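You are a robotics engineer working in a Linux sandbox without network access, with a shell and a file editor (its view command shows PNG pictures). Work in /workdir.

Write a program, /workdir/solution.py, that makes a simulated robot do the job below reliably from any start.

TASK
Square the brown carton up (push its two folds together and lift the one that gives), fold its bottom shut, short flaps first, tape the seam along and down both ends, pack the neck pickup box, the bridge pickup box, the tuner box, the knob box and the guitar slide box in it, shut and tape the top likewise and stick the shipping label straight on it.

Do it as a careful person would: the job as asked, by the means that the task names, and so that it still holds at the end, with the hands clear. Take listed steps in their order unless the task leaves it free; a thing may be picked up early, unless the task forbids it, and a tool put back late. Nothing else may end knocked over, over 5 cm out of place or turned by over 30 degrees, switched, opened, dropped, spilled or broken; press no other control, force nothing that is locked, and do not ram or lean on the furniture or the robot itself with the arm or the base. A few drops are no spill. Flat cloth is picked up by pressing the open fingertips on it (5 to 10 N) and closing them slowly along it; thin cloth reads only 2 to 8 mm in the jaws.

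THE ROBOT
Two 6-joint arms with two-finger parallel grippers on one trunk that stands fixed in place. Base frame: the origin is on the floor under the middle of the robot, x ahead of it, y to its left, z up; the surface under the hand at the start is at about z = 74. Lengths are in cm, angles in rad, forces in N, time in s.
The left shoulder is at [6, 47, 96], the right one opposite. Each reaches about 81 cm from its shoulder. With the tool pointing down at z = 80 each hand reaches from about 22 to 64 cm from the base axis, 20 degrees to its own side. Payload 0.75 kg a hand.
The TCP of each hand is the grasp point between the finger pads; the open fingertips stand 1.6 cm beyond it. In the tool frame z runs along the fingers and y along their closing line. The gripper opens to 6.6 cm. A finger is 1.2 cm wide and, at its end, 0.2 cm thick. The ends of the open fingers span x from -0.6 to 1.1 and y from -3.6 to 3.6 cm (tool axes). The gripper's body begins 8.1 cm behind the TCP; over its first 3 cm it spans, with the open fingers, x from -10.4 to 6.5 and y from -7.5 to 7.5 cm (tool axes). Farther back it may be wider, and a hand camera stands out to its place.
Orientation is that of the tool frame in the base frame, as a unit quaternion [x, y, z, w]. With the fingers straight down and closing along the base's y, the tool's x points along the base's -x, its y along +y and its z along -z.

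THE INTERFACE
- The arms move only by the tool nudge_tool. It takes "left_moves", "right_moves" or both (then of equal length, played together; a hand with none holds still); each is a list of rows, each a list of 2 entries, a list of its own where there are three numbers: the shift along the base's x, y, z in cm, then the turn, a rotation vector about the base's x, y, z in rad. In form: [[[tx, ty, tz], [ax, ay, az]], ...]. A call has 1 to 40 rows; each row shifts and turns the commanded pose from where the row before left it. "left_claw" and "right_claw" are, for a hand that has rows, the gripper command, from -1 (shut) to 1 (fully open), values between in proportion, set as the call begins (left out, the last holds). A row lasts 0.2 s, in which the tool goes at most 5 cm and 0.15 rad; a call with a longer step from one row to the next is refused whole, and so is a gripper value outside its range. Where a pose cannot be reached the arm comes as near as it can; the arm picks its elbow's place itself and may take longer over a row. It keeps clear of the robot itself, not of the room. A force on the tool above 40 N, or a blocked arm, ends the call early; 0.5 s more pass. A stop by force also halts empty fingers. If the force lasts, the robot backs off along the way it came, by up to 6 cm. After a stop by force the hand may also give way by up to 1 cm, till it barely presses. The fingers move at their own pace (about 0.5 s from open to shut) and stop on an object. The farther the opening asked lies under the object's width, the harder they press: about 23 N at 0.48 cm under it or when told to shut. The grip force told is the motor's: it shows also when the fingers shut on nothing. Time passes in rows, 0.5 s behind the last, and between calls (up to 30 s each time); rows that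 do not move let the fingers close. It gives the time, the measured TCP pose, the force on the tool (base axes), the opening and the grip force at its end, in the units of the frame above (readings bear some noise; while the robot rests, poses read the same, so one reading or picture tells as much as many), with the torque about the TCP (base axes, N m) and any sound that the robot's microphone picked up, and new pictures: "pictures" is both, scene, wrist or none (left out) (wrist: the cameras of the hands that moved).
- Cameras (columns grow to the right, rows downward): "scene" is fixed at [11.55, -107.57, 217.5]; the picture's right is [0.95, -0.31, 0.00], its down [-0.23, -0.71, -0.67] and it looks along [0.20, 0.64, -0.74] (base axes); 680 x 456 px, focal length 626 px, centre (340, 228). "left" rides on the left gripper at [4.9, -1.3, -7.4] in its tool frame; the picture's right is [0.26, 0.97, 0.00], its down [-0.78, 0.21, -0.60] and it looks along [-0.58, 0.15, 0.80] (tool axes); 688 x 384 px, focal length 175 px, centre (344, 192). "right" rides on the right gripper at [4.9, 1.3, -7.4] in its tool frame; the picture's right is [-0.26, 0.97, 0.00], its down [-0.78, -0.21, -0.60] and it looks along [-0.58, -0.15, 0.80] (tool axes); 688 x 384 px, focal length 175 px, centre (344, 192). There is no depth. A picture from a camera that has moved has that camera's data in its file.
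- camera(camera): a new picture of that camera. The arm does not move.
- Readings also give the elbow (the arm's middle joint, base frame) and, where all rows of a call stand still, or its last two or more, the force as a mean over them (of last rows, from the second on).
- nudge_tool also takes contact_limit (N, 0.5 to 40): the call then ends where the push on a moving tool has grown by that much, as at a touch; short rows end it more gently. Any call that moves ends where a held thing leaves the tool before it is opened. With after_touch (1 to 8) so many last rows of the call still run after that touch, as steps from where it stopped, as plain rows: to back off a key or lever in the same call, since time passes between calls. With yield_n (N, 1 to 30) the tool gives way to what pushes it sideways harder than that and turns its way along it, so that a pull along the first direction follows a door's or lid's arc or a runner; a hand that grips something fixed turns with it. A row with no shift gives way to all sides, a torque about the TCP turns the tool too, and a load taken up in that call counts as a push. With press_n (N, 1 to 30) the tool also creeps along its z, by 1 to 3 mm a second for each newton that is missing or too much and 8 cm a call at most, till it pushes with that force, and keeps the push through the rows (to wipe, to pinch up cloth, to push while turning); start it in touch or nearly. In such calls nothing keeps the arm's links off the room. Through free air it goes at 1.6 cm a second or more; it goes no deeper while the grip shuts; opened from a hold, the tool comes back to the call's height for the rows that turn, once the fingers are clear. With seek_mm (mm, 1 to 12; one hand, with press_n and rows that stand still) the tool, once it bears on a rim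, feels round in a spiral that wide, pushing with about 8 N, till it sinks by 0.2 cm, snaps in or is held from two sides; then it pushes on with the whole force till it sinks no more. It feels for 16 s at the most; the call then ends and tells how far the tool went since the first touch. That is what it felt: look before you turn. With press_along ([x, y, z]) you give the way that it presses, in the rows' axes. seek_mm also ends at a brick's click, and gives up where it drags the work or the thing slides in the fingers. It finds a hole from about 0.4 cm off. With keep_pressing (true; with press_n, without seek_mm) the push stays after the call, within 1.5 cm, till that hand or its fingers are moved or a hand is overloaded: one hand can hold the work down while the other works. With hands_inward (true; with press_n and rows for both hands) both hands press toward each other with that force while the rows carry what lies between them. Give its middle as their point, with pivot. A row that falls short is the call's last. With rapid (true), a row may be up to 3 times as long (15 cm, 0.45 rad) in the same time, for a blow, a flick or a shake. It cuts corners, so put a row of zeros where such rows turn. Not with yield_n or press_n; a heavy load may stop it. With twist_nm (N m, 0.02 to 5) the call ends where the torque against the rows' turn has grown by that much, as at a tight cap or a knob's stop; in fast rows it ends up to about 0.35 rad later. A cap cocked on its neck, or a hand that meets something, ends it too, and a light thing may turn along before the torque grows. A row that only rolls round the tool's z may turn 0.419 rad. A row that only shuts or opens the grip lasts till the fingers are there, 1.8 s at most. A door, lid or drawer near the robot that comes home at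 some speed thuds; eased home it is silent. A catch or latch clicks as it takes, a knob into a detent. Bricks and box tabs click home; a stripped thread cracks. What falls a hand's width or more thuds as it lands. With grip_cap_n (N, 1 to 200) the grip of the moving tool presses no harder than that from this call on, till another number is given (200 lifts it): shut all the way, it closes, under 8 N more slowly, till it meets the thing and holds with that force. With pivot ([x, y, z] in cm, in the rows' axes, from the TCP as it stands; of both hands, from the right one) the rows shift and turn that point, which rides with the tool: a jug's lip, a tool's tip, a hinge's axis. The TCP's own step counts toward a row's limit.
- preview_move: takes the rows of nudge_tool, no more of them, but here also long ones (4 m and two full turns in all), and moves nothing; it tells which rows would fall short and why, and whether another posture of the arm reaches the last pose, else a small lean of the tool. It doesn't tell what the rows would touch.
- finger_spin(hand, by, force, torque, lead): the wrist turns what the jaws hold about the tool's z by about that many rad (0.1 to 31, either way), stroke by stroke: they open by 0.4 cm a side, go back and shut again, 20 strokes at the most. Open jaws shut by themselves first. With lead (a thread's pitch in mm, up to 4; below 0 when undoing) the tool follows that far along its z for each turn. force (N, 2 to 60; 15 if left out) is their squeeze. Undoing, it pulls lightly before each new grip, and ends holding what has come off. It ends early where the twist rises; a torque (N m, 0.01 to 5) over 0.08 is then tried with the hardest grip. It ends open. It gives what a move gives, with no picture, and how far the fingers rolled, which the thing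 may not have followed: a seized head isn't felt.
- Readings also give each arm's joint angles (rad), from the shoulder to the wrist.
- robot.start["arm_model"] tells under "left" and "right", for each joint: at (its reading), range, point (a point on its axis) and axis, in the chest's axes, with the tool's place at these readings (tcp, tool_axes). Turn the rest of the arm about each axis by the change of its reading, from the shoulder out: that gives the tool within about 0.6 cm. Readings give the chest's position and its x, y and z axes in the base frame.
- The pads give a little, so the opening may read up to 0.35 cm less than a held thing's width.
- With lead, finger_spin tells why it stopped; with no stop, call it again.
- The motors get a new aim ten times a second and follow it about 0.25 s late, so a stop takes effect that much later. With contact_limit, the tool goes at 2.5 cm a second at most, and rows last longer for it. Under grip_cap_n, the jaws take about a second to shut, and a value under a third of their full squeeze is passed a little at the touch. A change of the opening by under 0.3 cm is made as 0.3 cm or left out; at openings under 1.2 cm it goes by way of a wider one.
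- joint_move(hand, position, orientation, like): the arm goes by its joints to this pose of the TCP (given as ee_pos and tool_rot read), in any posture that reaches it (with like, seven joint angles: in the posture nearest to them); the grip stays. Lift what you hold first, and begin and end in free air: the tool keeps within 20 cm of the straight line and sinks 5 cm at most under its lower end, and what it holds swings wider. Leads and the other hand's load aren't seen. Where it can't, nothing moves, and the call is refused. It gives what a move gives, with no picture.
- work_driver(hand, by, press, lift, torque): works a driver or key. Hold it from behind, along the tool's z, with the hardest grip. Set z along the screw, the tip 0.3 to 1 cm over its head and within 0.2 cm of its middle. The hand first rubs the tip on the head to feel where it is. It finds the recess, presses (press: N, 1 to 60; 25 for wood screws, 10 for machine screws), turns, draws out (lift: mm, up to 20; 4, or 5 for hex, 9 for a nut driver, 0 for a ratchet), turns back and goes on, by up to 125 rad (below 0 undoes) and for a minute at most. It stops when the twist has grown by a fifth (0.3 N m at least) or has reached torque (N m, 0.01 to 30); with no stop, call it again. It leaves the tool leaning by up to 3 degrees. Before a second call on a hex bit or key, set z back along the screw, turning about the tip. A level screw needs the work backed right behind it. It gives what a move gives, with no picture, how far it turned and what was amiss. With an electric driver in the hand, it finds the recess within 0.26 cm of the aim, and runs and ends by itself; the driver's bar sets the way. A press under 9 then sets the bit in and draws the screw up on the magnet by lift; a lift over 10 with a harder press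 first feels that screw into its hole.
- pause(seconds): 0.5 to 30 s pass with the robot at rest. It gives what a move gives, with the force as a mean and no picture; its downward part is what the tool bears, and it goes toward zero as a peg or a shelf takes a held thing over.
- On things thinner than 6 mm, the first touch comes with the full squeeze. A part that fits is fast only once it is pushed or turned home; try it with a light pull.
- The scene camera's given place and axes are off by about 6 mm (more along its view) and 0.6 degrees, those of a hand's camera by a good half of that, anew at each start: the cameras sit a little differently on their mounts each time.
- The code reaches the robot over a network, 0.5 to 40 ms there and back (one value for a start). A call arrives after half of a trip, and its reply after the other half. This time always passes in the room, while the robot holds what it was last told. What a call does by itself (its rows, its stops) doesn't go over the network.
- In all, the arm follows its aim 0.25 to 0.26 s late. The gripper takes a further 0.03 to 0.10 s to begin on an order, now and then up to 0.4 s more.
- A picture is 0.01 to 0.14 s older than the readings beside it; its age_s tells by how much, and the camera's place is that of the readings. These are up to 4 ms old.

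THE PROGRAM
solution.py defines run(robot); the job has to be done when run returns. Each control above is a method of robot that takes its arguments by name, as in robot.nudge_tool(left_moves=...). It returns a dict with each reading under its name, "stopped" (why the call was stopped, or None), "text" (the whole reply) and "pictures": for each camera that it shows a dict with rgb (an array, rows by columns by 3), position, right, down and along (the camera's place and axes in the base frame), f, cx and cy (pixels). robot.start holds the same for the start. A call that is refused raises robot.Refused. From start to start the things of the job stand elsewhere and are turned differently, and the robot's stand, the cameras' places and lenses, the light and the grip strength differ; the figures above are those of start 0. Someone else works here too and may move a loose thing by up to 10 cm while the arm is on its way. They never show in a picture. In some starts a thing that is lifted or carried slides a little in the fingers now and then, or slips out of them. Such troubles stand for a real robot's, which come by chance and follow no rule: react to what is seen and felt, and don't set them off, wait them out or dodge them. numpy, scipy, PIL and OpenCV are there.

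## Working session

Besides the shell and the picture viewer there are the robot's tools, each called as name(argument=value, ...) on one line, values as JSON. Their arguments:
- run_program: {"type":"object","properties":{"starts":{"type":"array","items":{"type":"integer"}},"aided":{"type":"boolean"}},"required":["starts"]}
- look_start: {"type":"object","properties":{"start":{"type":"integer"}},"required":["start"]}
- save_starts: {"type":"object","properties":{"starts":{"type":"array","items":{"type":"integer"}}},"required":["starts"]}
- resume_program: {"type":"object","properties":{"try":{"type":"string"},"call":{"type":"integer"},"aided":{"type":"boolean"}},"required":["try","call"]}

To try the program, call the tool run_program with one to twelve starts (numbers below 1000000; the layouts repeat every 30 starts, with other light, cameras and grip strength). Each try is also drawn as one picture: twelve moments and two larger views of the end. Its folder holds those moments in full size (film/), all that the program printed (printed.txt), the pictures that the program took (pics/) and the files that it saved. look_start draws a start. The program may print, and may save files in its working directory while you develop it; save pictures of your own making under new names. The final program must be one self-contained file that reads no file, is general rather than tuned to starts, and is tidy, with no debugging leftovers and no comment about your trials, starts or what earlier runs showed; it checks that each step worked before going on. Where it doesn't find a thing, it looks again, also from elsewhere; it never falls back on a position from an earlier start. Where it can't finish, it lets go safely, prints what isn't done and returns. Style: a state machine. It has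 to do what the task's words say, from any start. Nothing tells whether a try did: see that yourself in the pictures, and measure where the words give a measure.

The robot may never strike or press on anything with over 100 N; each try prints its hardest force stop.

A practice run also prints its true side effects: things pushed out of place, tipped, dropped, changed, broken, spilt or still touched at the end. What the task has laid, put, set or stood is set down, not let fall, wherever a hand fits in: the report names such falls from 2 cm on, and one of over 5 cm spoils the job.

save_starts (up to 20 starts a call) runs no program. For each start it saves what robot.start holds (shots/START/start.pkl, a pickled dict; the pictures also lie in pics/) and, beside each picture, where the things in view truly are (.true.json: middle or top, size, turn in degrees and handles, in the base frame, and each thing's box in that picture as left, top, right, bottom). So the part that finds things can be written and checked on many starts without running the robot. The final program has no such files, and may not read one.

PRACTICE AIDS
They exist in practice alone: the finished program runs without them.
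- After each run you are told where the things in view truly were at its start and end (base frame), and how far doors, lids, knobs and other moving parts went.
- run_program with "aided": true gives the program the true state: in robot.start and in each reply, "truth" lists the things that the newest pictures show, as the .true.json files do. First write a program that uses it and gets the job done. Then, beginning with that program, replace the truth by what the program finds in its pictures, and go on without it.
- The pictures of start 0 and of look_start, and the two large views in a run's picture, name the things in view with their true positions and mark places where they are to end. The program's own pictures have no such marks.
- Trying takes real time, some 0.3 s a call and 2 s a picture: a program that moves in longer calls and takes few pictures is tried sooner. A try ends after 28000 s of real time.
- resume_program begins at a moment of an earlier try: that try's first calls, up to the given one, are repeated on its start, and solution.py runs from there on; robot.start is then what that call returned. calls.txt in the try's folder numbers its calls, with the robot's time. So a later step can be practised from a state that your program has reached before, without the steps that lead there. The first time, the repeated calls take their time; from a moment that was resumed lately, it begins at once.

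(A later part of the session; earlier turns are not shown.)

```bash
cd /workdir && ls && wc -l src/*.py && cat mk.sh b.sh && cat src/core.py
```

```text
__pycache__
b.sh
c.py
cat2.py
geo.py
idx.py
kin.py
l.sh
last.sh
log.txt
mk.sh
mock.py
mont.py
pics
pk.py
q.py
runs
shots
solution.py
src
st1.py
start0
t_a.py
tab.py
top.py
util.py
v.sh
vt.py
   331 src/core.py
    49 src/dev.py
    26 src/e1.py
    23 src/e10.py
    10 src/e11.py
    36 src/e12.py
    32 src/e13.py
    36 src/e14.py
    21 src/e15.py
    19 src/e16.py
    22 src/e2.py
    19 src/e3.py
    14 src/e4.py
    21 src/e5.py
    15 src/e6.py
    24 src/e7.py
    12 src/e8.py
    10 src/e9.py
     6 src/gunx.py
    41 src/label.py
   163 src/pack.py
   123 src/pack_old.py
     7 src/r1.py
     6 src/r2.py
     9 src/r3.py
     8 src/r4.py
    44 src/roll.py
    55 src/roll_old.py
    55 src/roll_station.py
   236 src/see.py
   116 src/shut.py
    51 src/shut_mirror.py
    43 src/shut_old.py
    93 src/square.py
     5 src/t1.py
    24 src/t2.py
    12 src/t3.py
    33 src/t4.py
    73 src/tape.py
    86 src/truth.py
    15 src/tx.py
    33 src/whole.py
   100 src/xbase.py
    35 src/xkin.py
  2192 total
#!/bin/bash
cd /workdir; cat src/core.py src/see.py src/dev.py "$@" > solution.py; python3 -m py_compile solution.py
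#!/bin/bash
cd /workdir; ./mk.sh src/square.py src/truth.py src/roll.py src/shut.py src/tape.py src/pack.py src/label.py "$@"
import re

import numpy as np
import cv2
from scipy.ndimage import gaussian_filter1d, maximum_filter1d, minimum_filter1d, uniform_filter1d
from scipy.spatial.transform import Rotation

HANDS = ('left', 'right')
UP = np.array([0., 0., 1.])
TABLE = 74.0


# ---------------------------------------------------------------- geometry

def rot(v):
    return Rotation.from_rotvec(v).as_matrix()


def rotvec(R):
    return Rotation.from_matrix(R).as_rotvec()


def Rx(deg):
    return rot([np.radians(deg), 0, 0])


def Ry(deg):
    return rot([0, np.radians(deg), 0])


def Rz(deg):
    return rot([0, 0, np.radians(deg)])


def vec(*a):
    return np.array(a, float)


def unit(v):
    return np.asarray(v, float) / np.linalg.norm(v)


def heading(v):
    return np.degrees(np.arctan2(v[1], v[0]))


def wrap(deg, period=360):
    return (deg + period / 2) % period - period / 2


class Pose:
    """A rigid frame: a point p and the axes R."""

    def __init__(self, p=(0, 0, 0), R=np.eye(3)):
        self.p, self.R = np.array(p, float), np.array(R, float)

    def __matmul__(self, other):
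        return Pose(self.p + self.R @ other.p, self.R @ other.R)

    def __call__(self, *x):
        return np.asarray(x[0] if len(x) == 1 else x, float) @ self.R.T + self.p

    def __add__(self, shift):
        return Pose(self.p + shift, self.R)

    def __sub__(self, shift):
        return Pose(self.p - shift, self.R)

    def inv(self):
        return Pose(-self.R.T @ self.p, self.R.T)

    def local(self, x):
        return (np.asarray(x, float) - self.p) @ self.R

    def toward(self, other, t):
        return Pose(self.p + t * (other.p - self.p), rot(t * rotvec(other.R @ self.R.T)) @ self.R)

    def gap(self, other):
        """Distance in cm and angle in rad to another pose."""
        return np.linalg.norm(other.p - self.p), np.linalg.norm(rotvec(other.R @ self.R.T))

    @property
    def yaw(self):
        return heading(self.R[:, 0])


def tool(azimuth, tilt, roll=0):
    """Tool axes: fingers `tilt` degrees off straight down, towards `azimuth`."""
    return Rz(azimuth) @ Ry(-tilt) @ np.diag([-1., 1., -1.]) @ Rz(roll)


TIP = vec(0.25, 0, 1.6)


def place(point, R, part=TIP):
    """The tool pose that brings `part` (tool frame) to `point`."""
    return Pose(np.asarray(point, float) - R @ np.asarray(part, float), R)


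# ---------------------------------------------------------------- the arms

class Arm:
    """Kinematics of one arm, and the play that friction leaves in its joints."""
    UPPER, FORE, HAND, BEND = 30.59, 30.0, 19.98, 0.1965
    LOW = vec(-3.054, -1.815, 0.035, -3.054, -1.83, -3.054)
    HIGH = vec(3.054, 1.2217, 3.106, 3.054, 2.199, 3.054)

    def __init__(self, name):
        self.name = name
        self.shoulder = vec(6, 47 if name == 'left' else -47, 96)
        self.signs = vec(-1, 1, 1, -1, 1, -1) if name == 'left' else np.ones(6)
        self.q = self.sent = self.pose = self.goal = None

    def read(self, reply):
        self.pose = Pose(reply[self.name + '_ee_pos'],
                         Rotation.from_quat(reply[self.name + '_tool_rot']).as_matrix())
        told = np.delete(reply[self.name + '_joint angles'], 2) * self.signs
        q = self.joints(self.pose, told)
        self.q = told if q is None else q
        self.width = reply[self.name + '_grip_width']
        self.force = np.array(reply[self.name + '_wrist_force'])

    def forward(self, q):
        a, b, base = q[1] + self.BEND, q[1] + q[2], rot([0, 0, q[0]])
        wrist = self.shoulder + base @ (self.UPPER * vec(np.sin(a), 0, np.cos(a))
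                                        + self.FORE * vec(np.sin(b), 0, np.cos(b)))
        R = base @ rot([0, b, 0]) @ rot([0, 0, q[3]]) @ rot([0, q[4], 0]) @ rot([0, 0, q[5]])
        return Pose(wrist + self.HAND * R[:, 2], R)

    def joints(self, pose, near=None):
        """Joint angles for a pose (the wrist posture closest to `near`), or None."""
        w = pose.p - self.HAND * pose.R[:, 2] - self.shoulder
        c = (w @ w - self.UPPER ** 2 - self.FORE ** 2) / (2 * self.UPPER * self.FORE)
        if abs(c) > 1:
            return None
        yaw, e = np.arctan2(w[1], w[0]), np.arccos(c)
        a = np.arctan2(np.hypot(w[0], w[1]), w[2]) - np.arctan2(self.FORE * np.sin(e), self.UPPER + self.FORE * c)
        M = (rot([0, 0, yaw]) @ rot([0, a + e, 0])).T @ pose.R
        q = vec(yaw, a - self.BEND, e + self.BEND, np.arctan2(M[1, 2], M[0, 2]),
                np.arccos(np.clip(M[2, 2], -1, 1)), np.arctan2(M[2, 1], -M[2, 0]))
        if near is None:
            return q
        flipped = q * [1, 1, 1, 1, -1, 1] + [0, 0, 0, np.pi, 0, np.pi]
        both = [near + wrap(x - near, 2 * np.pi) for x in (q, flipped)]
        return min(both, key=lambda x: np.abs(x - near).sum())

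    def margin(self, pose):
        """How far (rad) the nearest joint is from its limit; negative out of reach."""
        q = self.joints(pose)
        if q is None:
            return -1.
        return min((q - self.LOW).min(), (self.HIGH - q).min(), q[2] - self.BEND - 0.25)

    def raised(self, pose, height):
        """The pose with its fingertips lifted to `height`, or as far as the arm reaches."""
        lifts = np.linspace(max(0, height - pose(TIP)[2]), 0, 5)
        return next((pose + UP * z for z in lifts if self.margin(pose + UP * z) > 0), pose)

    def play(self, q):
        """Per joint: the sag under gravity and half the width of the friction band."""
        a = np.sin(q[1] + self.BEND)
        return vec(0, 22 * a - 6, 4, 0, 2, 0) * 1e-3, vec(3, 7 + 9.5 * abs(a), 7, 3, 3, 3) * 1e-3

    def rows(self, poses):
        """Rows that lead the tool through `poses`, each joint led past its friction."""
        sag, band = self.play(self.q)
        q = anchor = self.joints(self.goal, self.q)
        side = np.clip((self.sent + sag - q) / band, -1, 1)
        last, rows = self.forward(self.sent), []
        for pose in poses:
            q = self.joints(pose, q)
            if q is None:
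                raise Failed('the %s hand cannot reach %s' % (self.name, pose.p.round()))
            moved = np.abs(q - anchor) > 0.002
            side = np.where(moved, np.sign(q - anchor), side)
            anchor = np.where(moved, q, anchor)
            sag, band = self.play(q)
            self.sent = q - sag + side * band
            aim = self.forward(self.sent)
            aim = last.toward(aim, 1 / max(1, *np.divide(last.gap(aim), (4.9, .148))))
            rows.append([(aim.p - last.p).tolist(), rotvec(aim.R @ last.R.T).tolist()])
            last = aim
        self.goal, self.side = poses[-1], side
        return rows

    def relearn(self, before):
        """After a free move: explain the pose reached by the friction band alone."""
        sag, band = self.play(self.q)
        slid = (self.q - before) * self.side > 0.004
        inside = np.clip((self.sent + sag - self.q) / band, -0.8, 0.8)
        self.sent = self.q - sag + band * np.where(slid, self.side, inside)
        self.goal = self.pose

    def bear(self, along, force):
        """After a press: the command lies beyond the friction band, in the pressing direction."""
        sag, band = self.play(self.q)
        J = np.array([self.forward(self.q + 1e-3 * e).p - self.forward(self.q).p for e in np.eye(6)]) * 10
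        torque = J @ unit(along) * force
        self.side = np.clip(torque / 0.5, -1, 1)
        self.sent, self.goal = self.q - sag + band * self.side, self.pose

    def reset(self):
        self.sent, self.goal, self.side = self.q.copy(), self.pose, np.zeros(6)


class Failed(Exception):
    """A step did not work."""


class Body:
    """Both arms, moved by target poses."""
    STILL = [[0, 0, 0], [0, 0, 0]]

    def __init__(self, robot):
        self.robot = robot
        self.arm = {h: Arm(h) for h in HANDS}
        self.left, self.right = self.arm['left'], self.arm['right']
        self.take(robot.start)
        for arm in self.arm.values():
            arm.reset()

    def take(self, reply):
        self.reply = reply
        for arm in self.arm.values():
            arm.read(reply)
        return reply

    def nudge(self, **args):
        return self.take(self.robot.nudge_tool(**args))

    def move(self, left=None, right=None, step=2.5, turn=0.11, free=True, wait=0, holding=False, **args):
        """Goes through a pose or a list of poses per hand.

        With `free` false the hand may bear on something, and what it falls short is kept as a push.
        """
        paths = {h: p if isinstance(p, list) else [p] for h, p in zip(HANDS, (left, right)) if p is not None}
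        legs = max(map(len, paths.values()))
        paths = {h: [self.arm[h].goal] + p + p[-1:] * (legs - len(p)) for h, p in paths.items()}
        dense = {h: [] for h in paths}
        for i in range(legs):
            gaps = [p[i].gap(p[i + 1]) for p in paths.values()]
            n = int(np.ceil(max(max(d / step, a / turn, 1e-6) for d, a in gaps)))
            for h, p in paths.items():
                dense[h] += [p[i].toward(p[i + 1], (k + 1) / n) for k in range(n)]
        for h in dense:
            dense[h] += dense[h][-1:] * wait
        done = 0
        while done < len(dense[h]):
            before = {h: self.arm[h].q for h in dense}
            self.nudge(**{h + '_moves': self.arm[h].rows(p[done:done + 40]) for h, p in dense.items()}, **args)
            why = self.reply['stopped'] or 'out of reach' in self.reply['text'] and 'a pose is out of reach'
            if not why:
                done += 40
                continue
            for h in dense:
                self.arm[h].reset()
            if holding or 'left the tool' not in why:
                raise Failed(why)
            done += int(re.search(r'row (\d+)', why).group(1))
        if free:
            for h in dense:
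                self.arm[h].relearn(before[h])

    def reach(self, left=None, right=None, tolerance=0.2, tries=3, **args):
        """A free move, corrected until the hands are within `tolerance` of their last poses."""
        self.move(left, right, **args)
        ends = {h: p[-1] if isinstance(p, list) else p for h, p in zip(HANDS, (left, right)) if p is not None}
        for _ in range(tries):
            off = {h: p for h, p in ends.items() if np.any(np.array(self.arm[h].pose.gap(p)) > [tolerance, 0.025])}
            if not off:
                break
            self.move(**off)

    def travel(self, height, left=None, right=None, **args):
        """Up to `height` (of the fingertips), across by the joints, and down to the poses."""
        paths = {}
        for h, end in zip(HANDS, (left, right)):
            if end is None:
                continue
            arm = self.arm[h]
            qa, qb = arm.joints(arm.raised(arm.goal, height), arm.q), arm.joints(arm.raised(end, height))
            if qa is None or qb is None:
                raise Failed('the %s hand cannot reach %s' % (h, end.p.round()))
            across = [arm.forward(qa + (qb - qa) * t) for t in np.linspace(0, 1, 7)]
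            paths[h] = [arm.raised(p, height) for p in across] + [end]
        self.move(step=4, turn=0.13, **paths, **args)

    def swing(self, hand, pose, bend, **args):
        """Goes by the joints to a pose, with the wrist bent down (1) or up (-1)."""
        arm = self.arm[hand]
        start, end = arm.joints(arm.goal, arm.q), arm.joints(pose, vec(0, 0, 0, 0, bend, 0))
        if end is None:
            raise Failed('the %s hand cannot reach %s' % (hand, pose.p.round()))
        if start[4] * end[4] < 0:
            before, after = (np.r_[(start + t * (end - start))[:3], 0, side * .45, end[3] + end[5]] for t, side in ((.5, -bend), (.5, bend)))
            self.sweep(hand, start, before, **args)
            goal = arm.forward(after)
            self.take(self.robot.joint_move(hand=hand, position=goal.p.tolist(), orientation=Rotation.from_matrix(goal.R).as_quat().tolist(),
                                            like=np.insert(after * arm.signs, 2, 0).tolist()))
            arm.reset()
            start = arm.q
        self.sweep(hand, start, end, **args)

    def sweep(self, hand, start, end, **args):
        shares = np.linspace(0, 1, 2 + int(np.abs(end - start).max() / .35))[1:]
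        self.move(**{hand: [self.arm[hand].forward(start + (end - start) * t) for t in shares]}, step=4, turn=.13, **args)

    def grip(self, wait=4, **claws):
        """Sets the openings (cm; 0 shuts) of the named hands, which stay where they are."""
        args = {k: claws.pop(k) for k in list(claws) if k not in HANDS}
        for h, width in claws.items():
            args[h + '_claw'] = claw(width)
            args[h + '_moves'] = [self.STILL] * wait
        self.nudge(**args)

    def press(self, hand, force, along=-UP, rows=12, keep=False):
        """Creeps along a direction until the hand pushes with `force`, then runs the rows (or so many still ones)."""
        extra = {'keep_pressing': True} if keep else {}
        rows = [self.STILL] * rows if isinstance(rows, int) else rows
        self.nudge(**{hand + '_moves': rows}, press_n=force, press_along=list(map(float, along)), **extra)
        self.arm[hand].bear(along, force)

    def rub(self, hand, poses, force, along=-UP, keep=False, **args):
        """Goes through poses while pushing with `force` along a direction."""
        extra = {'keep_pressing': True} if keep else {}
        self.move(**{hand: poses}, free=False, press_n=force, press_along=list(map(float, along)), **extra, **args)
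        self.arm[hand].bear(along, force)


def claw(width):
    return float(np.clip(width / 3.3 - 1, -1, 1))
```

View /workdir/pics/v.png

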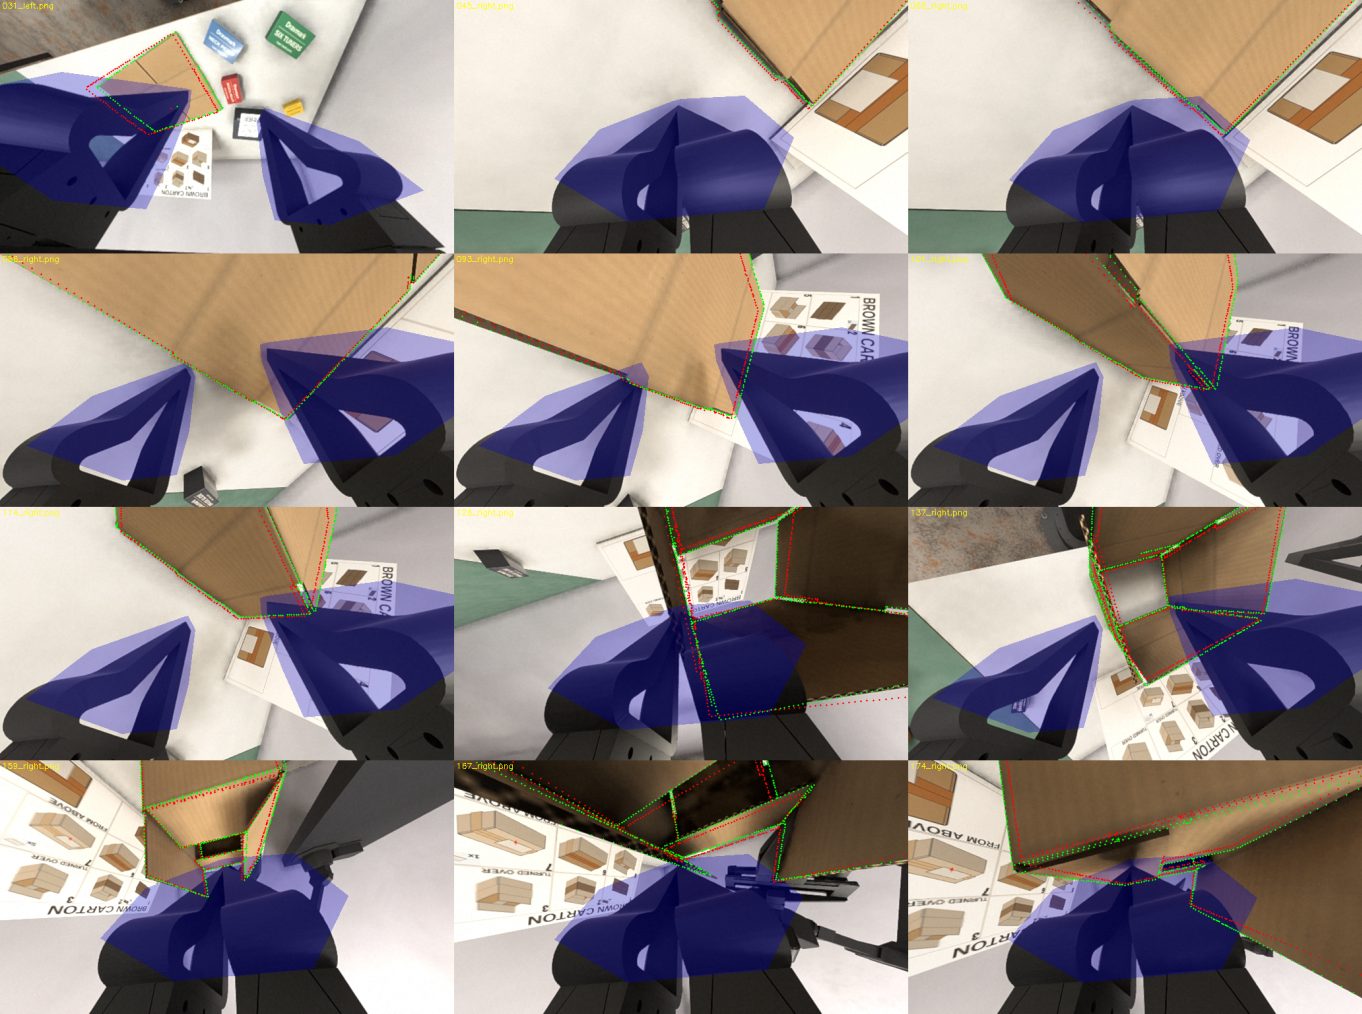

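```bash
cd /workdir && cat src/see.py src/dev.py vt.py t_a.py idx.py
```

```text
# ---------------------------------------------------------------- seeing

NONE, CARD, ORANGE, YELLOW, RED, BLUE, GREEN, BLACK, WHITE = range(9)
# Per colour: the hue and its tolerance (degrees in the plane of log R/G and log B/G), and the least saturation.
TINTS = np.array([(0, 1, 9), (-58, 20, .19), (-62, 22, .3), (-80, 16, .3), (-6, 26, .28), (139, 35, .17),
                  (-148, 35, .19), (0, 1, 9), (0, 1, 9)], np.float32)


def likeness(shade, colour):
    """From -1 to 1: how much the log colours look like `colour`; 0 where the dark robot may hide it."""
    r, b, light = shade[..., 0] - shade[..., 1], shade[..., 2] - shade[..., 1], shade.mean(-1)
    hue, width, least = np.moveaxis(TINTS[colour], -1, 0)
    saturation, off = np.hypot(r, b), np.abs(wrap(np.degrees(np.arctan2(b, r)) - hue))
    grey = np.clip((.26 - saturation) / .1, 0, 1)
    dark = np.clip((-.62 - light) / .25, 0, 1) * grey
    like = np.clip(np.minimum((saturation / least - 1) * 3, (1 - off / width) * 4), -1, 1)
    like = np.where(like < 0, like * (1 - dark), like)
    like = np.where(colour == BLACK, 2 * np.clip((-.45 - light) / .35, 0, 1) * grey - 1, like)
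    return np.where(colour == WHITE, 2 * np.clip((light + .5) / .3, 0, 1) * grey - 1, like)


class View:
    """A picture in log colours, with its camera's frame; `slack` tells how far off that frame may be."""

    def __init__(self, picture, arm=None, white=None):
        self.told = Pose(picture['position'], np.array([picture[k] for k in ('right', 'down', 'along')]).T)
        self.f, self.centre = picture['f'], vec(picture['cx'], picture['cy']) - .5
        self.pivot, self.error = arm.pose(TIP) if arm else vec(45, 0, TABLE), np.zeros(6)
        self.shade = np.log(cv2.GaussianBlur(picture['rgb'].astype(np.float32), (0, 0), .6) + 8)
        self.open = np.ones(self.shade.shape[:2], np.float32)
        for side in (-1, 1) if arm else ():
            finger = [(.25 + x * a, side * (arm.width / 2 + y), z) for a, b, z in ((.75, .35, 1.7), (2.2, 3.4, -3), (2.2, 3.4, -5.5))
                      for x in (-1, 1) for y in (-.1, b)]
            cv2.fillConvexPoly(self.open, cv2.convexHull(self.project(arm.pose(finger)).clip(-5e3, 5e3).astype(np.int32)), 0)
        self.white = self.table_colour() if white is None else white
        self.shade -= self.white

    def frame(self, error=None):
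        error = self.error if error is None else error
        R = rot(np.radians(error[3:]))
        return Pose(self.pivot + error[:3] + R @ (self.told.p - self.pivot), R @ self.told.R)

    def project(self, points, error=None):
        x = self.frame(error).local(points)
        return self.centre + self.f * x[..., :2] / np.maximum(x[..., 2:], .3)

    def rays(self, pixels):
        return np.concatenate([(pixels - self.centre) / self.f, np.ones_like(pixels[..., :1])], -1) @ self.frame().R.T

    def ground(self, pixels, height):
        """The points at a height that are seen at these pixels."""
        eye, rays = self.frame().p, self.rays(np.asarray(pixels, float))
        return eye + rays * (height - eye[2]) / np.minimum(rays[..., 2:], -1e-3)

    def sample(self, image, pixels):
        pixels = np.atleast_3d(pixels).astype(np.float32) if pixels.ndim == 3 else pixels[None].astype(np.float32)
        return cv2.remap(image, pixels, None, cv2.INTER_LINEAR)

    def at(self, points):
        """The log colours seen at those of the points that are in the picture."""
        pixels = self.project(points)
        return self.sample(self.shade, pixels)[0][self.sample(self.open, pixels)[0] > .99]

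    def table_colour(self):
        shades = self.at(grid((33, -40, TABLE), (66, 58, TABLE), (30, 60, 1)))
        light = shades.mean(1)
        return np.median(shades[light >= np.percentile(light, 65)], 0)


def grid(lo, hi, n):
    return np.stack(np.meshgrid(*map(np.linspace, lo, hi, np.broadcast_to(n, 3))), -1).reshape(-1, 3)


# A shape is an array of flat faces. A face is four rows: its middle, two half axes, and (colour, roundness, 0).

def face(middle, a, b, colour, round_=0):
    return np.array([[middle, a, b, (colour, round_, 0)]], float)


def block(middle, size, colour):
    half = np.diag(size) / 2
    return np.vstack([face(middle + s * half[i], half[i - 1], half[i - 2], colour) for i in range(3) for s in (-1, 1)])


def drum(x, y, radius, low, high, colour, sides=16):
    """An upright cylinder."""
    out = [vec(np.cos(a), np.sin(a), 0) * radius for a in np.arange(sides) * 2 * np.pi / sides]
    wall = [face(vec(x, y, (low + high) / 2) + (a + b) / 2, (a - b) / 2, UP * (high - low) / 2, colour)
            for a, b in zip(out, out[1:] + out[:1])]
    return np.vstack(wall + [face((x, y, z), (radius, 0, 0), (0, radius, 0), colour, 1) for z in (low, high)])


def posed(faces, pose):
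    faces = faces.copy()
    faces[:, :3] = faces[:, :3] @ pose.R.T
    faces[:, 0] += pose.p
    return faces


def first_hits(faces, eye, rays, size=1.):
    """Per ray: the depth and the index of the first face that it meets (inf and -1 where there is none)."""
    duals = np.linalg.inv(np.stack([faces[:, 1], faces[:, 2], np.cross(faces[:, 1], faces[:, 2])], -1))
    start, way = np.einsum('fij,fj->if', duals, eye - faces[:, 0]), (duals @ rays.T).T.transpose(1, 0, 2)
    depth = -start[2] / np.where(np.abs(way[2]) < 1e-9, 1e-9, way[2])
    a, b = np.abs(start[0] + depth * way[0]), np.abs(start[1] + depth * way[1])
    depth = np.where((np.where(faces[:, 3, 1] > 0, np.hypot(a, b), np.maximum(a, b)) < size) & (depth > 0), depth, np.inf)
    return depth.min(1), np.where(np.isfinite(depth.min(1)), depth.argmin(1), -1)


class Outline:
    """Points on those edges of a shape that show in a view, each with its normal and the colours beside it."""

    def __init__(self, faces, view):
        eye, spots = view.frame(), []
        spacing = np.clip(np.linalg.norm(faces[:, 0] - eye.p, axis=1).min() * 4 / view.f, .3, 1.2)
        for i, (_, a, b, (_, round_, _)) in enumerate(faces):
            n, m = (int(2 * np.linalg.norm(v) / spacing) + 1 for v in (a, b))
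            if round_:
                t = np.arange(3 * n) * 2 * np.pi / (3 * n)
                spots.append(np.c_[t * 0 + i, np.cos(t), np.sin(t), -np.sin(t), np.cos(t)])
                continue
            for side in (-1, 1):
                s, t = (np.arange(n) + .5) * 2 / n - 1, (np.arange(m) + .5) * 2 / m - 1
                spots += [np.outer(s, (0, 1, 0, 0, 0)) + (i, 0, side, 1, 0), np.outer(t, (0, 0, 1, 0, 0)) + (i, side, 0, 0, 1)]
        self.spots = np.vstack(spots)
        points = self.points(faces)
        pixels, depth = view.project(points), eye.local(points)[:, 2]
        keep = np.flatnonzero((depth > 2.5) & (np.abs(pixels - view.centre) < view.centre + 25).all(1))
        keep = keep[first_hits(faces, eye.p, view.rays(pixels[keep]), .99)[0] > depth[keep] - .35]
        self.spots, points, pixels, depth = self.spots[keep], points[keep], pixels[keep], depth[keep]
        owner = faces[self.spots[:, 0].astype(int)]
        run = view.project(points + .01 * (owner[:, 1] * self.spots[:, 3:4] + owner[:, 2] * self.spots[:, 4:5])) - pixels
        normals = run[:, ::-1] * (1, -1) / (np.linalg.norm(run, axis=1, keepdims=True) + 1e-9)
        beside = np.maximum(1.5, .22 * view.f / depth)[:, None] * normals
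        (near, one), (far, other) = (first_hits(faces, eye.p, view.rays(pixels + s * beside)) for s in (-1, 1))
        facing = np.cross(faces[:, 1], faces[:, 2])
        facing /= np.linalg.norm(facing, axis=1, keepdims=True)
        colours = np.where(np.c_[one, other] < 0, NONE, faces[np.c_[one, other], 3, 0]).astype(int)
        step = np.abs(np.minimum(near, 1e4) - np.minimum(far, 1e4)) > 2
        shows = (one != other) & ((colours[:, 0] != colours[:, 1]) | step | (np.abs((facing[one] * facing[other]).sum(1)) < .87))
        keep = np.flatnonzero(shows)
        keep = keep[np.unique(np.c_[pixels // 4, np.abs(normals[:, 0]) > .7][keep], axis=0, return_index=True)[1]]
        self.spots, self.pixels, self.normals, self.colours = self.spots[keep], pixels[keep], normals[keep], colours[keep]

    def points(self, faces):
        owner = faces[self.spots[:, 0].astype(int)]
        return owner[:, 0] + owner[:, 1] * self.spots[:, 1:2] + owner[:, 2] * self.spots[:, 2:3]

    def evidence(self, view, reach):
        """Per point and per pixel of shift along its normal: how well the picture shows that edge, and if it can."""
        if not len(self.pixels):
            return np.zeros((2, 0, 2 * reach + 1), np.float32)
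        line = self.pixels[:, None] + self.normals[:, None] * np.arange(-reach - 5, reach + 6)[:, None]
        aside = self.normals[:, None, ::-1] * (1.5, -1.5)
        shade = sum(view.sample(view.shade, line + s * aside) for s in (-1, 0, 1)) / 3
        slope = np.linalg.norm(shade[:, 6:-4] - shade[:, 4:-6], axis=2)
        edge = slope ** 2 / (slope ** 2 + .01) * (slope / (maximum_filter1d(slope, 7, 1) + 1e-6)) ** 2
        sides = []
        for colour in self.colours.T:
            like = uniform_filter1d(likeness(shade, colour[:, None]), 3, 1) * (colour[:, None] != NONE)
            sides.append((like[:, 2:-8], like[:, 8:-2]))
        (a, b), (c, d) = sides
        contrast = (a - b + d - c) / 2 / (self.colours != NONE).sum(1, keepdims=True)
        score = np.where(self.colours[:, :1] == self.colours[:, 1:], .7 * edge * np.maximum(0, np.minimum(a, b)),
                         np.maximum(contrast, -.2) * (.4 + .6 * edge))
        clear = minimum_filter1d(view.sample(view.open, line), 7, 1)[:, 5:-5] > .99
        return np.array([np.where(clear, score, .15), clear], np.float32)


def support(faces, views):
    """The summed evidence for a shape where it is, and the number of its edge points in sight."""
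    found = [Outline(faces, view).evidence(view, 1) for view in views]
    return sum((e[0] * e[1]).max(1).sum() for e in found), sum(e[1, :, 1].sum() for e in found)


def fit(shape, guess, spread, views, slack=None, rounds=3):
    """The most likely figures for `shape(figures)`, near `guess`. With `slack`, the views' frames are fitted too."""
    n, rng = len(guess), np.random.default_rng(0)
    prior = np.r_[guess, [e for view in views for e in view.error]]
    spread = np.r_[spread, np.broadcast_to(0 if slack is None else slack, (len(views), 6)).ravel()]
    free = np.flatnonzero(spread)
    at, scatter = np.zeros(len(free)), np.eye(len(free))
    for turn in range(rounds):
        x = prior.copy()
        x[free] += at * spread[free]
        faces, slopes, tables = shape(x[:n]), [], []
        others = {k: shape(x[:n] + .02 * spread[k] * (np.arange(n) == k)) for k in free[free < n]}
        for i, view in enumerate(views):
            view.error = x[n + 6 * i:n + 6 * i + 6]
            outline = Outline(faces, view)
            points = outline.points(faces)
            moved = [view.project(outline.points(others[k])) if k < n else
                     view.project(points, view.error + .02 * spread[k] * (np.arange(6) == k - n - 6 * i)) for k in free]
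            slopes.append(((np.array(moved) - outline.pixels) * outline.normals).sum(2).T / .02)
            tables.append((outline, view))
        slopes = np.vstack(slopes)
        if len(slopes) < 5:
            break
        wander = lambda: np.sqrt(((slopes @ scatter) * slopes).sum(1))
        reach = int(np.clip(2.5 * np.percentile(wander(), 80), 5, 60))
        table = np.vstack([outline.evidence(view, reach)[0] for outline, view in tables])
        table = np.pad(table, ((0, 0), (1, 1)))
        rows, mean = np.arange(len(table)) * table.shape[1], at
        for _ in range(5 + len(free) // 2):
            blur = np.median(wander()) / 3
            soft = gaussian_filter1d(maximum_filter1d(table, 1 + 2 * int(blur / 2), 1), max(blur / 2, .5), 1).ravel()
            tries = rng.multivariate_normal(mean, scatter, 150 + 40 * len(free), method='cholesky')
            tries[0] = mean
            shift = np.clip((tries - at).astype(np.float32) @ slopes.T.astype(np.float32) + reach + 1.5, 0, 2 * reach + 2)
            merit = .4 * soft[rows + shift.astype(int)].sum(1) - (tries ** 2).sum(1) / 2
            best = tries[np.argsort(-merit)[:len(tries) // 9]]
            scatter = .3 * scatter + .7 * (best - mean).T @ (best - mean) / len(best) + 1e-8 * np.eye(len(free))
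            mean = best.mean(0)
        at, scatter = mean, scatter + np.eye(len(free)) * (.3 if turn == 0 else .08) ** 2
    prior[free] += at * spread[free]
    for i, view in enumerate(views):
        view.error = prior[n + 6 * i:n + 6 * i + 6]
    return prior[:n]


def carton_faces(angle, upper, lower):
    """The carton in its level frame: walls at `angle`, and both ends' flaps (left, right, near, far) so far folded."""
    s, c = np.sin(np.radians(angle)), np.cos(np.radians(angle))
    short, long = vec(s, -c, 0), vec(0, 1, 0)
    walls = [(long * 11.15 + (.15 * c, 0, 0), short, vec(c, s, 0)), (-long * 11.15 - (.15 * c, 0, 0), short, -vec(c, s, 0)),
             (-short * 8.15 - (.15 * c, 0, 0), long, vec(-1, 0, 0)), (short * 8.15 + (.15 * c, 0, 0), long, vec(1, 0, 0))]
    faces = []
    for i, (middle, along, out) in enumerate(walls):
        wall, flap, hinge = (8.27, 7.8, 4.75) if i < 2 else (11.27, 11.1, 5.1)
        faces.append((middle + out * .12, along * wall, UP * hinge, (CARD, 0, 0)))
        for end, fold in ((UP, np.radians(upper[i])), (-UP, np.radians(lower[i]))):
            run, rise = end * np.cos(fold) - out * np.sin(fold), out * np.cos(fold) + end * np.sin(fold)
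            faces.append((middle + end * (hinge - .05) + rise * .12 + run * 4, along * flap, run * 4, (CARD, 0, 0)))
    return np.array(faces, float)

import builtins,pickle,json
MOCK=globals().get('MOCK',False)
np.set_printoptions(precision=2, suppress=True, linewidth=170, legacy='1.25')
_LOG=open('log.txt','w')
def print(*a): builtins.print(*a,file=_LOG); _LOG.flush()
_take=Body.take
TRUTH={}; DATA=[]
def take(s,o):
    _take(s,o)
    for t in o.get('truth',[]) or []: TRUTH[t['name']]=t
    if o.get('stopped'): print('STOP',o['stopped'][:90])
    extra=[l for l in o.get('text','').split('\n') if l and not l.startswith(('left_','right_','time_s','chest','left joints','right joints','truth','stopped','picture','stops so'))]
    if extra and o is not s.robot.start: print('  TXT',str(extra)[:400])
    return o
Body.take=take
def sh(b,h,tag='',part=TIP,F=None):
    a=b.arm[h]; p=a.pose(part)
    print(tag,h[0],'tip',(p if F is None else F.local(p)).round(2),'F',a.force.round(),'w',a.width)
def cart(b,tag=''):
    T={t['name']:t for t in b.reply['truth']}
    s=' '.join(''.join(w[0] for w in n.split()[2:])+'=%.0f'%t['now'] for n,t in sorted(T.items()) if 'now' in t)
    c=T.get('brown carton'); i=T.get('brown carton inside')
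    print(tag,'t',b.reply['time_s'],s,(c['centre'],c['yaw'],c['tilt']) if c else '', (i['top'],i['yaw']) if i else '')
def look(b,*cams):
    for c in cams:
        o=b.robot.camera(camera=c)
        if not MOCK:
            import traceback
            DATA.append(dict(cam=c,time=b.reply['time_s'],where=[f'{f.name}:{f.lineno}' for f in traceback.extract_stack() if 'solution' in f.filename][1:-1],truth=o.get('truth'),pic={k:v for k,v in o['pictures'][c].items() if k!='rgb'},hands={h:(a.pose.p,a.pose.R,a.width) for h,a in b.arm.items()}))
            pickle.dump(DATA,open('data.pkl','wb'))
        for t in o.get('truth',[]) or []: TRUTH[t['name']]=t
    return o
CAMS={'left':(vec(4.9,-1.3,-7.4),np.array([[.26,.97,0],[-.78,.21,-.6],[-.58,.15,.8]])),'right':(vec(4.9,1.3,-7.4),np.array([[-.26,.97,0],[-.78,-.21,-.6],[-.58,-.15,.8]]))}
def aim(h,tgt,dist,R,px=(344,120)):
    c,A=CAMS[h]; d=unit(A.T@vec((px[0]-344)/175,(px[1]-192)/175,1))
    return place(tgt,R,c+dist*d)
def where(b):
    """true frame of the front wall (lying carton)"""
    o=look(b,'scene'); T={t['name']:t for t in o['truth']}
    if 'brown carton' in T:
        c=T['brown carton']; return Pose(vec(c['centre'][0],c['centre'][1],74),Rz(c['yaw']))
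    i=T['brown carton inside']; R=Rz(i['yaw'])
    return Pose(vec(i['top'][0],i['top'][1],74)+R@vec(0,4.5,0),R)
def ang(b,tag=''):
    o=look(b,'scene'); T={t['name']:t for t in o['truth']}
    s=' '.join(''.join(w[0] for w in n.split()[2:])+'=%.0f'%t['now'] for n,t in sorted(T.items()) if 'now' in t and abs(t['now'])>1.5)
    c=T.get('brown carton')
    print(tag,'t',b.reply['time_s'],s,(c['centre'],c['yaw'],c['tilt']) if c else '')
"""dev: offline perception bench"""
import os
os.environ['OPENBLAS_NUM_THREADS']='1'
import pickle,time,sys
from PIL import Image
from idx import records
for f in ('core','see'): exec(open(f'/workdir/src/{f}.py').read())
cv2.setNumThreads(1)
np.set_printoptions(precision=2,suppress=True,linewidth=170,legacy='1.25')
_t=open('/workdir/src/truth.py').read(); exec(_t[_t.index('PARTS='):_t.index('def panels')])
class FakeArm:
    def __init__(s,p,R,w): s.pose=Pose(p,R); s.width=w
def start_views(s):
    st=pickle.load(open(f'/workdir/shots/{s}/start.pkl','rb')); V={}
    for c,p in st['pictures'].items():
        V[c]=View(p,None if c=='scene' else FakeArm(st[c+'_ee_pos'],Rotation.from_quat(st[c+'_tool_rot']).as_matrix(),6.6)); V[c].rgb=p['rgb']
    return V
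def view_of(r,W):
    p=dict(r['pic'],rgb=np.array(Image.open(r['file']).convert('RGB'))); c=r['cam']
    v=View(p,None if c=='scene' else FakeArm(*r['hands'][c]),W[c].white); v.rgb=p['rgb']; v.name=r['file'].split('/')[-1]; return v
def true_carton(D,i):
    """level frame, wall angle, upper and lower flap angles at record i"""
    T={}; now={}
    for r in D[:i+4]:
        if r['time']>D[i]['time']: break
        for t in r['truth']:
            if 'now' in t: now[t['name'][13:]]=t['now']
            if r['time']==D[i]['time']: T[t['name']]=t
    wl=[T['brown carton '+n]['now'] if n!='back wall' else 180-T['brown carton '+n]['now'] for n in ('right wall','left wall','back wall') if 'brown carton '+n in T]
    if not wl: return None
    th=wl[0]; s,c=np.sin(np.radians(th)),np.cos(np.radians(th)); M=np.array([[1,0,c],[0,1,0],[0,0,s]])
    A=[];B=[];a=[];bb=[]
    for n,(p,ax) in PARTS.items():
        t=T.get('brown carton '+n)
        if t:
            off=.15*c*(1 if n.split()[0] in('left','back') else -1)
            A.append(M@p+(0,0,off));B.append(t['centre' if 'wall' in n else 'pivot']);a.append(M@ax);bb.append(t['axis'])
    if len(A)<3: return None
    A,B,a,bb=(np.array(x,float) for x in (A,B,a,bb))
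    R=Rotation.align_vectors(np.vstack([B-B.mean(0),bb*8]),np.vstack([A-A.mean(0),a*8]))[0].as_matrix()
    K=Pose(B.mean(0)-R@A.mean(0),R)
    F=K@Pose(R=np.array([[0,-1,0],[0,0,-1],[1,0,0.]]))
    fl=lambda e:[now.get(n+' '+e+' flap',0) for n in ('left','right','front','back')]
    return F,th,fl('bottom'),fl('top')
def draw(v,faces,col=(0,255,0),im=None,k=1):
    if im is None:
        im=v.rgb.copy(); im[v.open<.5]=(im[v.open<.5]*.7+(0,0,60)).astype(np.uint8); im=cv2.resize(im,None,fx=k,fy=k,interpolation=cv2.INTER_CUBIC)
        cv2.putText(im,getattr(v,'name',''),(3,12),0,.4,(255,255,0))
    o=Outline(faces,v)
    for p in o.pixels: cv2.circle(im,tuple(((p+.5)*k-.5).round().astype(int).tolist()),1,col,-1)
    return im
def sheet(ims,cols=3,scale=1,out='/workdir/pics/v.png'):
    w=max(i.shape[1] for i in ims);h=max(i.shape[0] for i in ims); S=np.zeros((h*((len(ims)+cols-1)//cols),w*cols,3),np.uint8)
    for k,i in enumerate(ims): S[h*(k//cols):h*(k//cols)+i.shape[0],w*(k%cols):w*(k%cols)+i.shape[1]]=i
    Image.fromarray(cv2.resize(S,None,fx=scale,fy=scale,interpolation=cv2.INTER_AREA)).save(out)
exec(open('vt.py').read())
run,s=sys.argv[1:3]; D=records(f'runs/{run}_start{s}'); W=start_views(s); ims=[]; seen=set()
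for i,r in enumerate(D):
    key=(r['cam'],r['where'][0] if r['where'] else '')
    if key in seen or r['cam']=='scene' and len(sys.argv)<4: continue
    tc=true_carton(D,i)
    if not tc: continue
    seen.add(key); v=view_of(r,W); faces=posed(carton_faces(*tc[1:]),tc[0]); s0=support(faces,[v])
    if s0[1]<40: continue
    im=draw(v,faces,(255,0,0)); t=time.time()
    fit(lambda x:faces,[],[],[v],(.8,.8,.6,3,3,3) if r['cam']!='scene' else (1.5,1.5,1,.3,.3,.5)); t=time.time()-t
    s1=support(faces,[v]); ims.append(draw(v,faces,im=im))
    R=np.eye(3) if r['cam']=='scene' else r['hands'][r['cam']][1]
    print(v.name,key[1],'%.2fs'%t,'q %.2f/%d -> %.2f/%d'%(s0[0]/s0[1],s0[1],s1[0]/max(1,s1[1]),s1[1]),v.error,'tool',v.error[3:]@R)
sheet(ims[2:26:2],3,.66)
"""idx.py RUN START t0 t1 [cam]: pictures of a run by time"""
import sys,pickle,glob
def records(d):
    D=pickle.load(open(d+'/data.pkl','rb')); F=sorted(glob.glob(d+'/pics/*.png'),key=lambda f:int(f.split('/')[-1].split('_')[0]))[3:]
    for r,f in zip(D,F): r['file']=f
    return D
if __name__=='__main__':
    a=sys.argv
    for r in records(f'runs/{a[1]}_start{a[2]}'):
        if float(a[3])<=r['time']<=float(a[4]) and (len(a)<6 or r['cam']==a[5]): print(r['file'],r['time'],r['where'][:1])
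```

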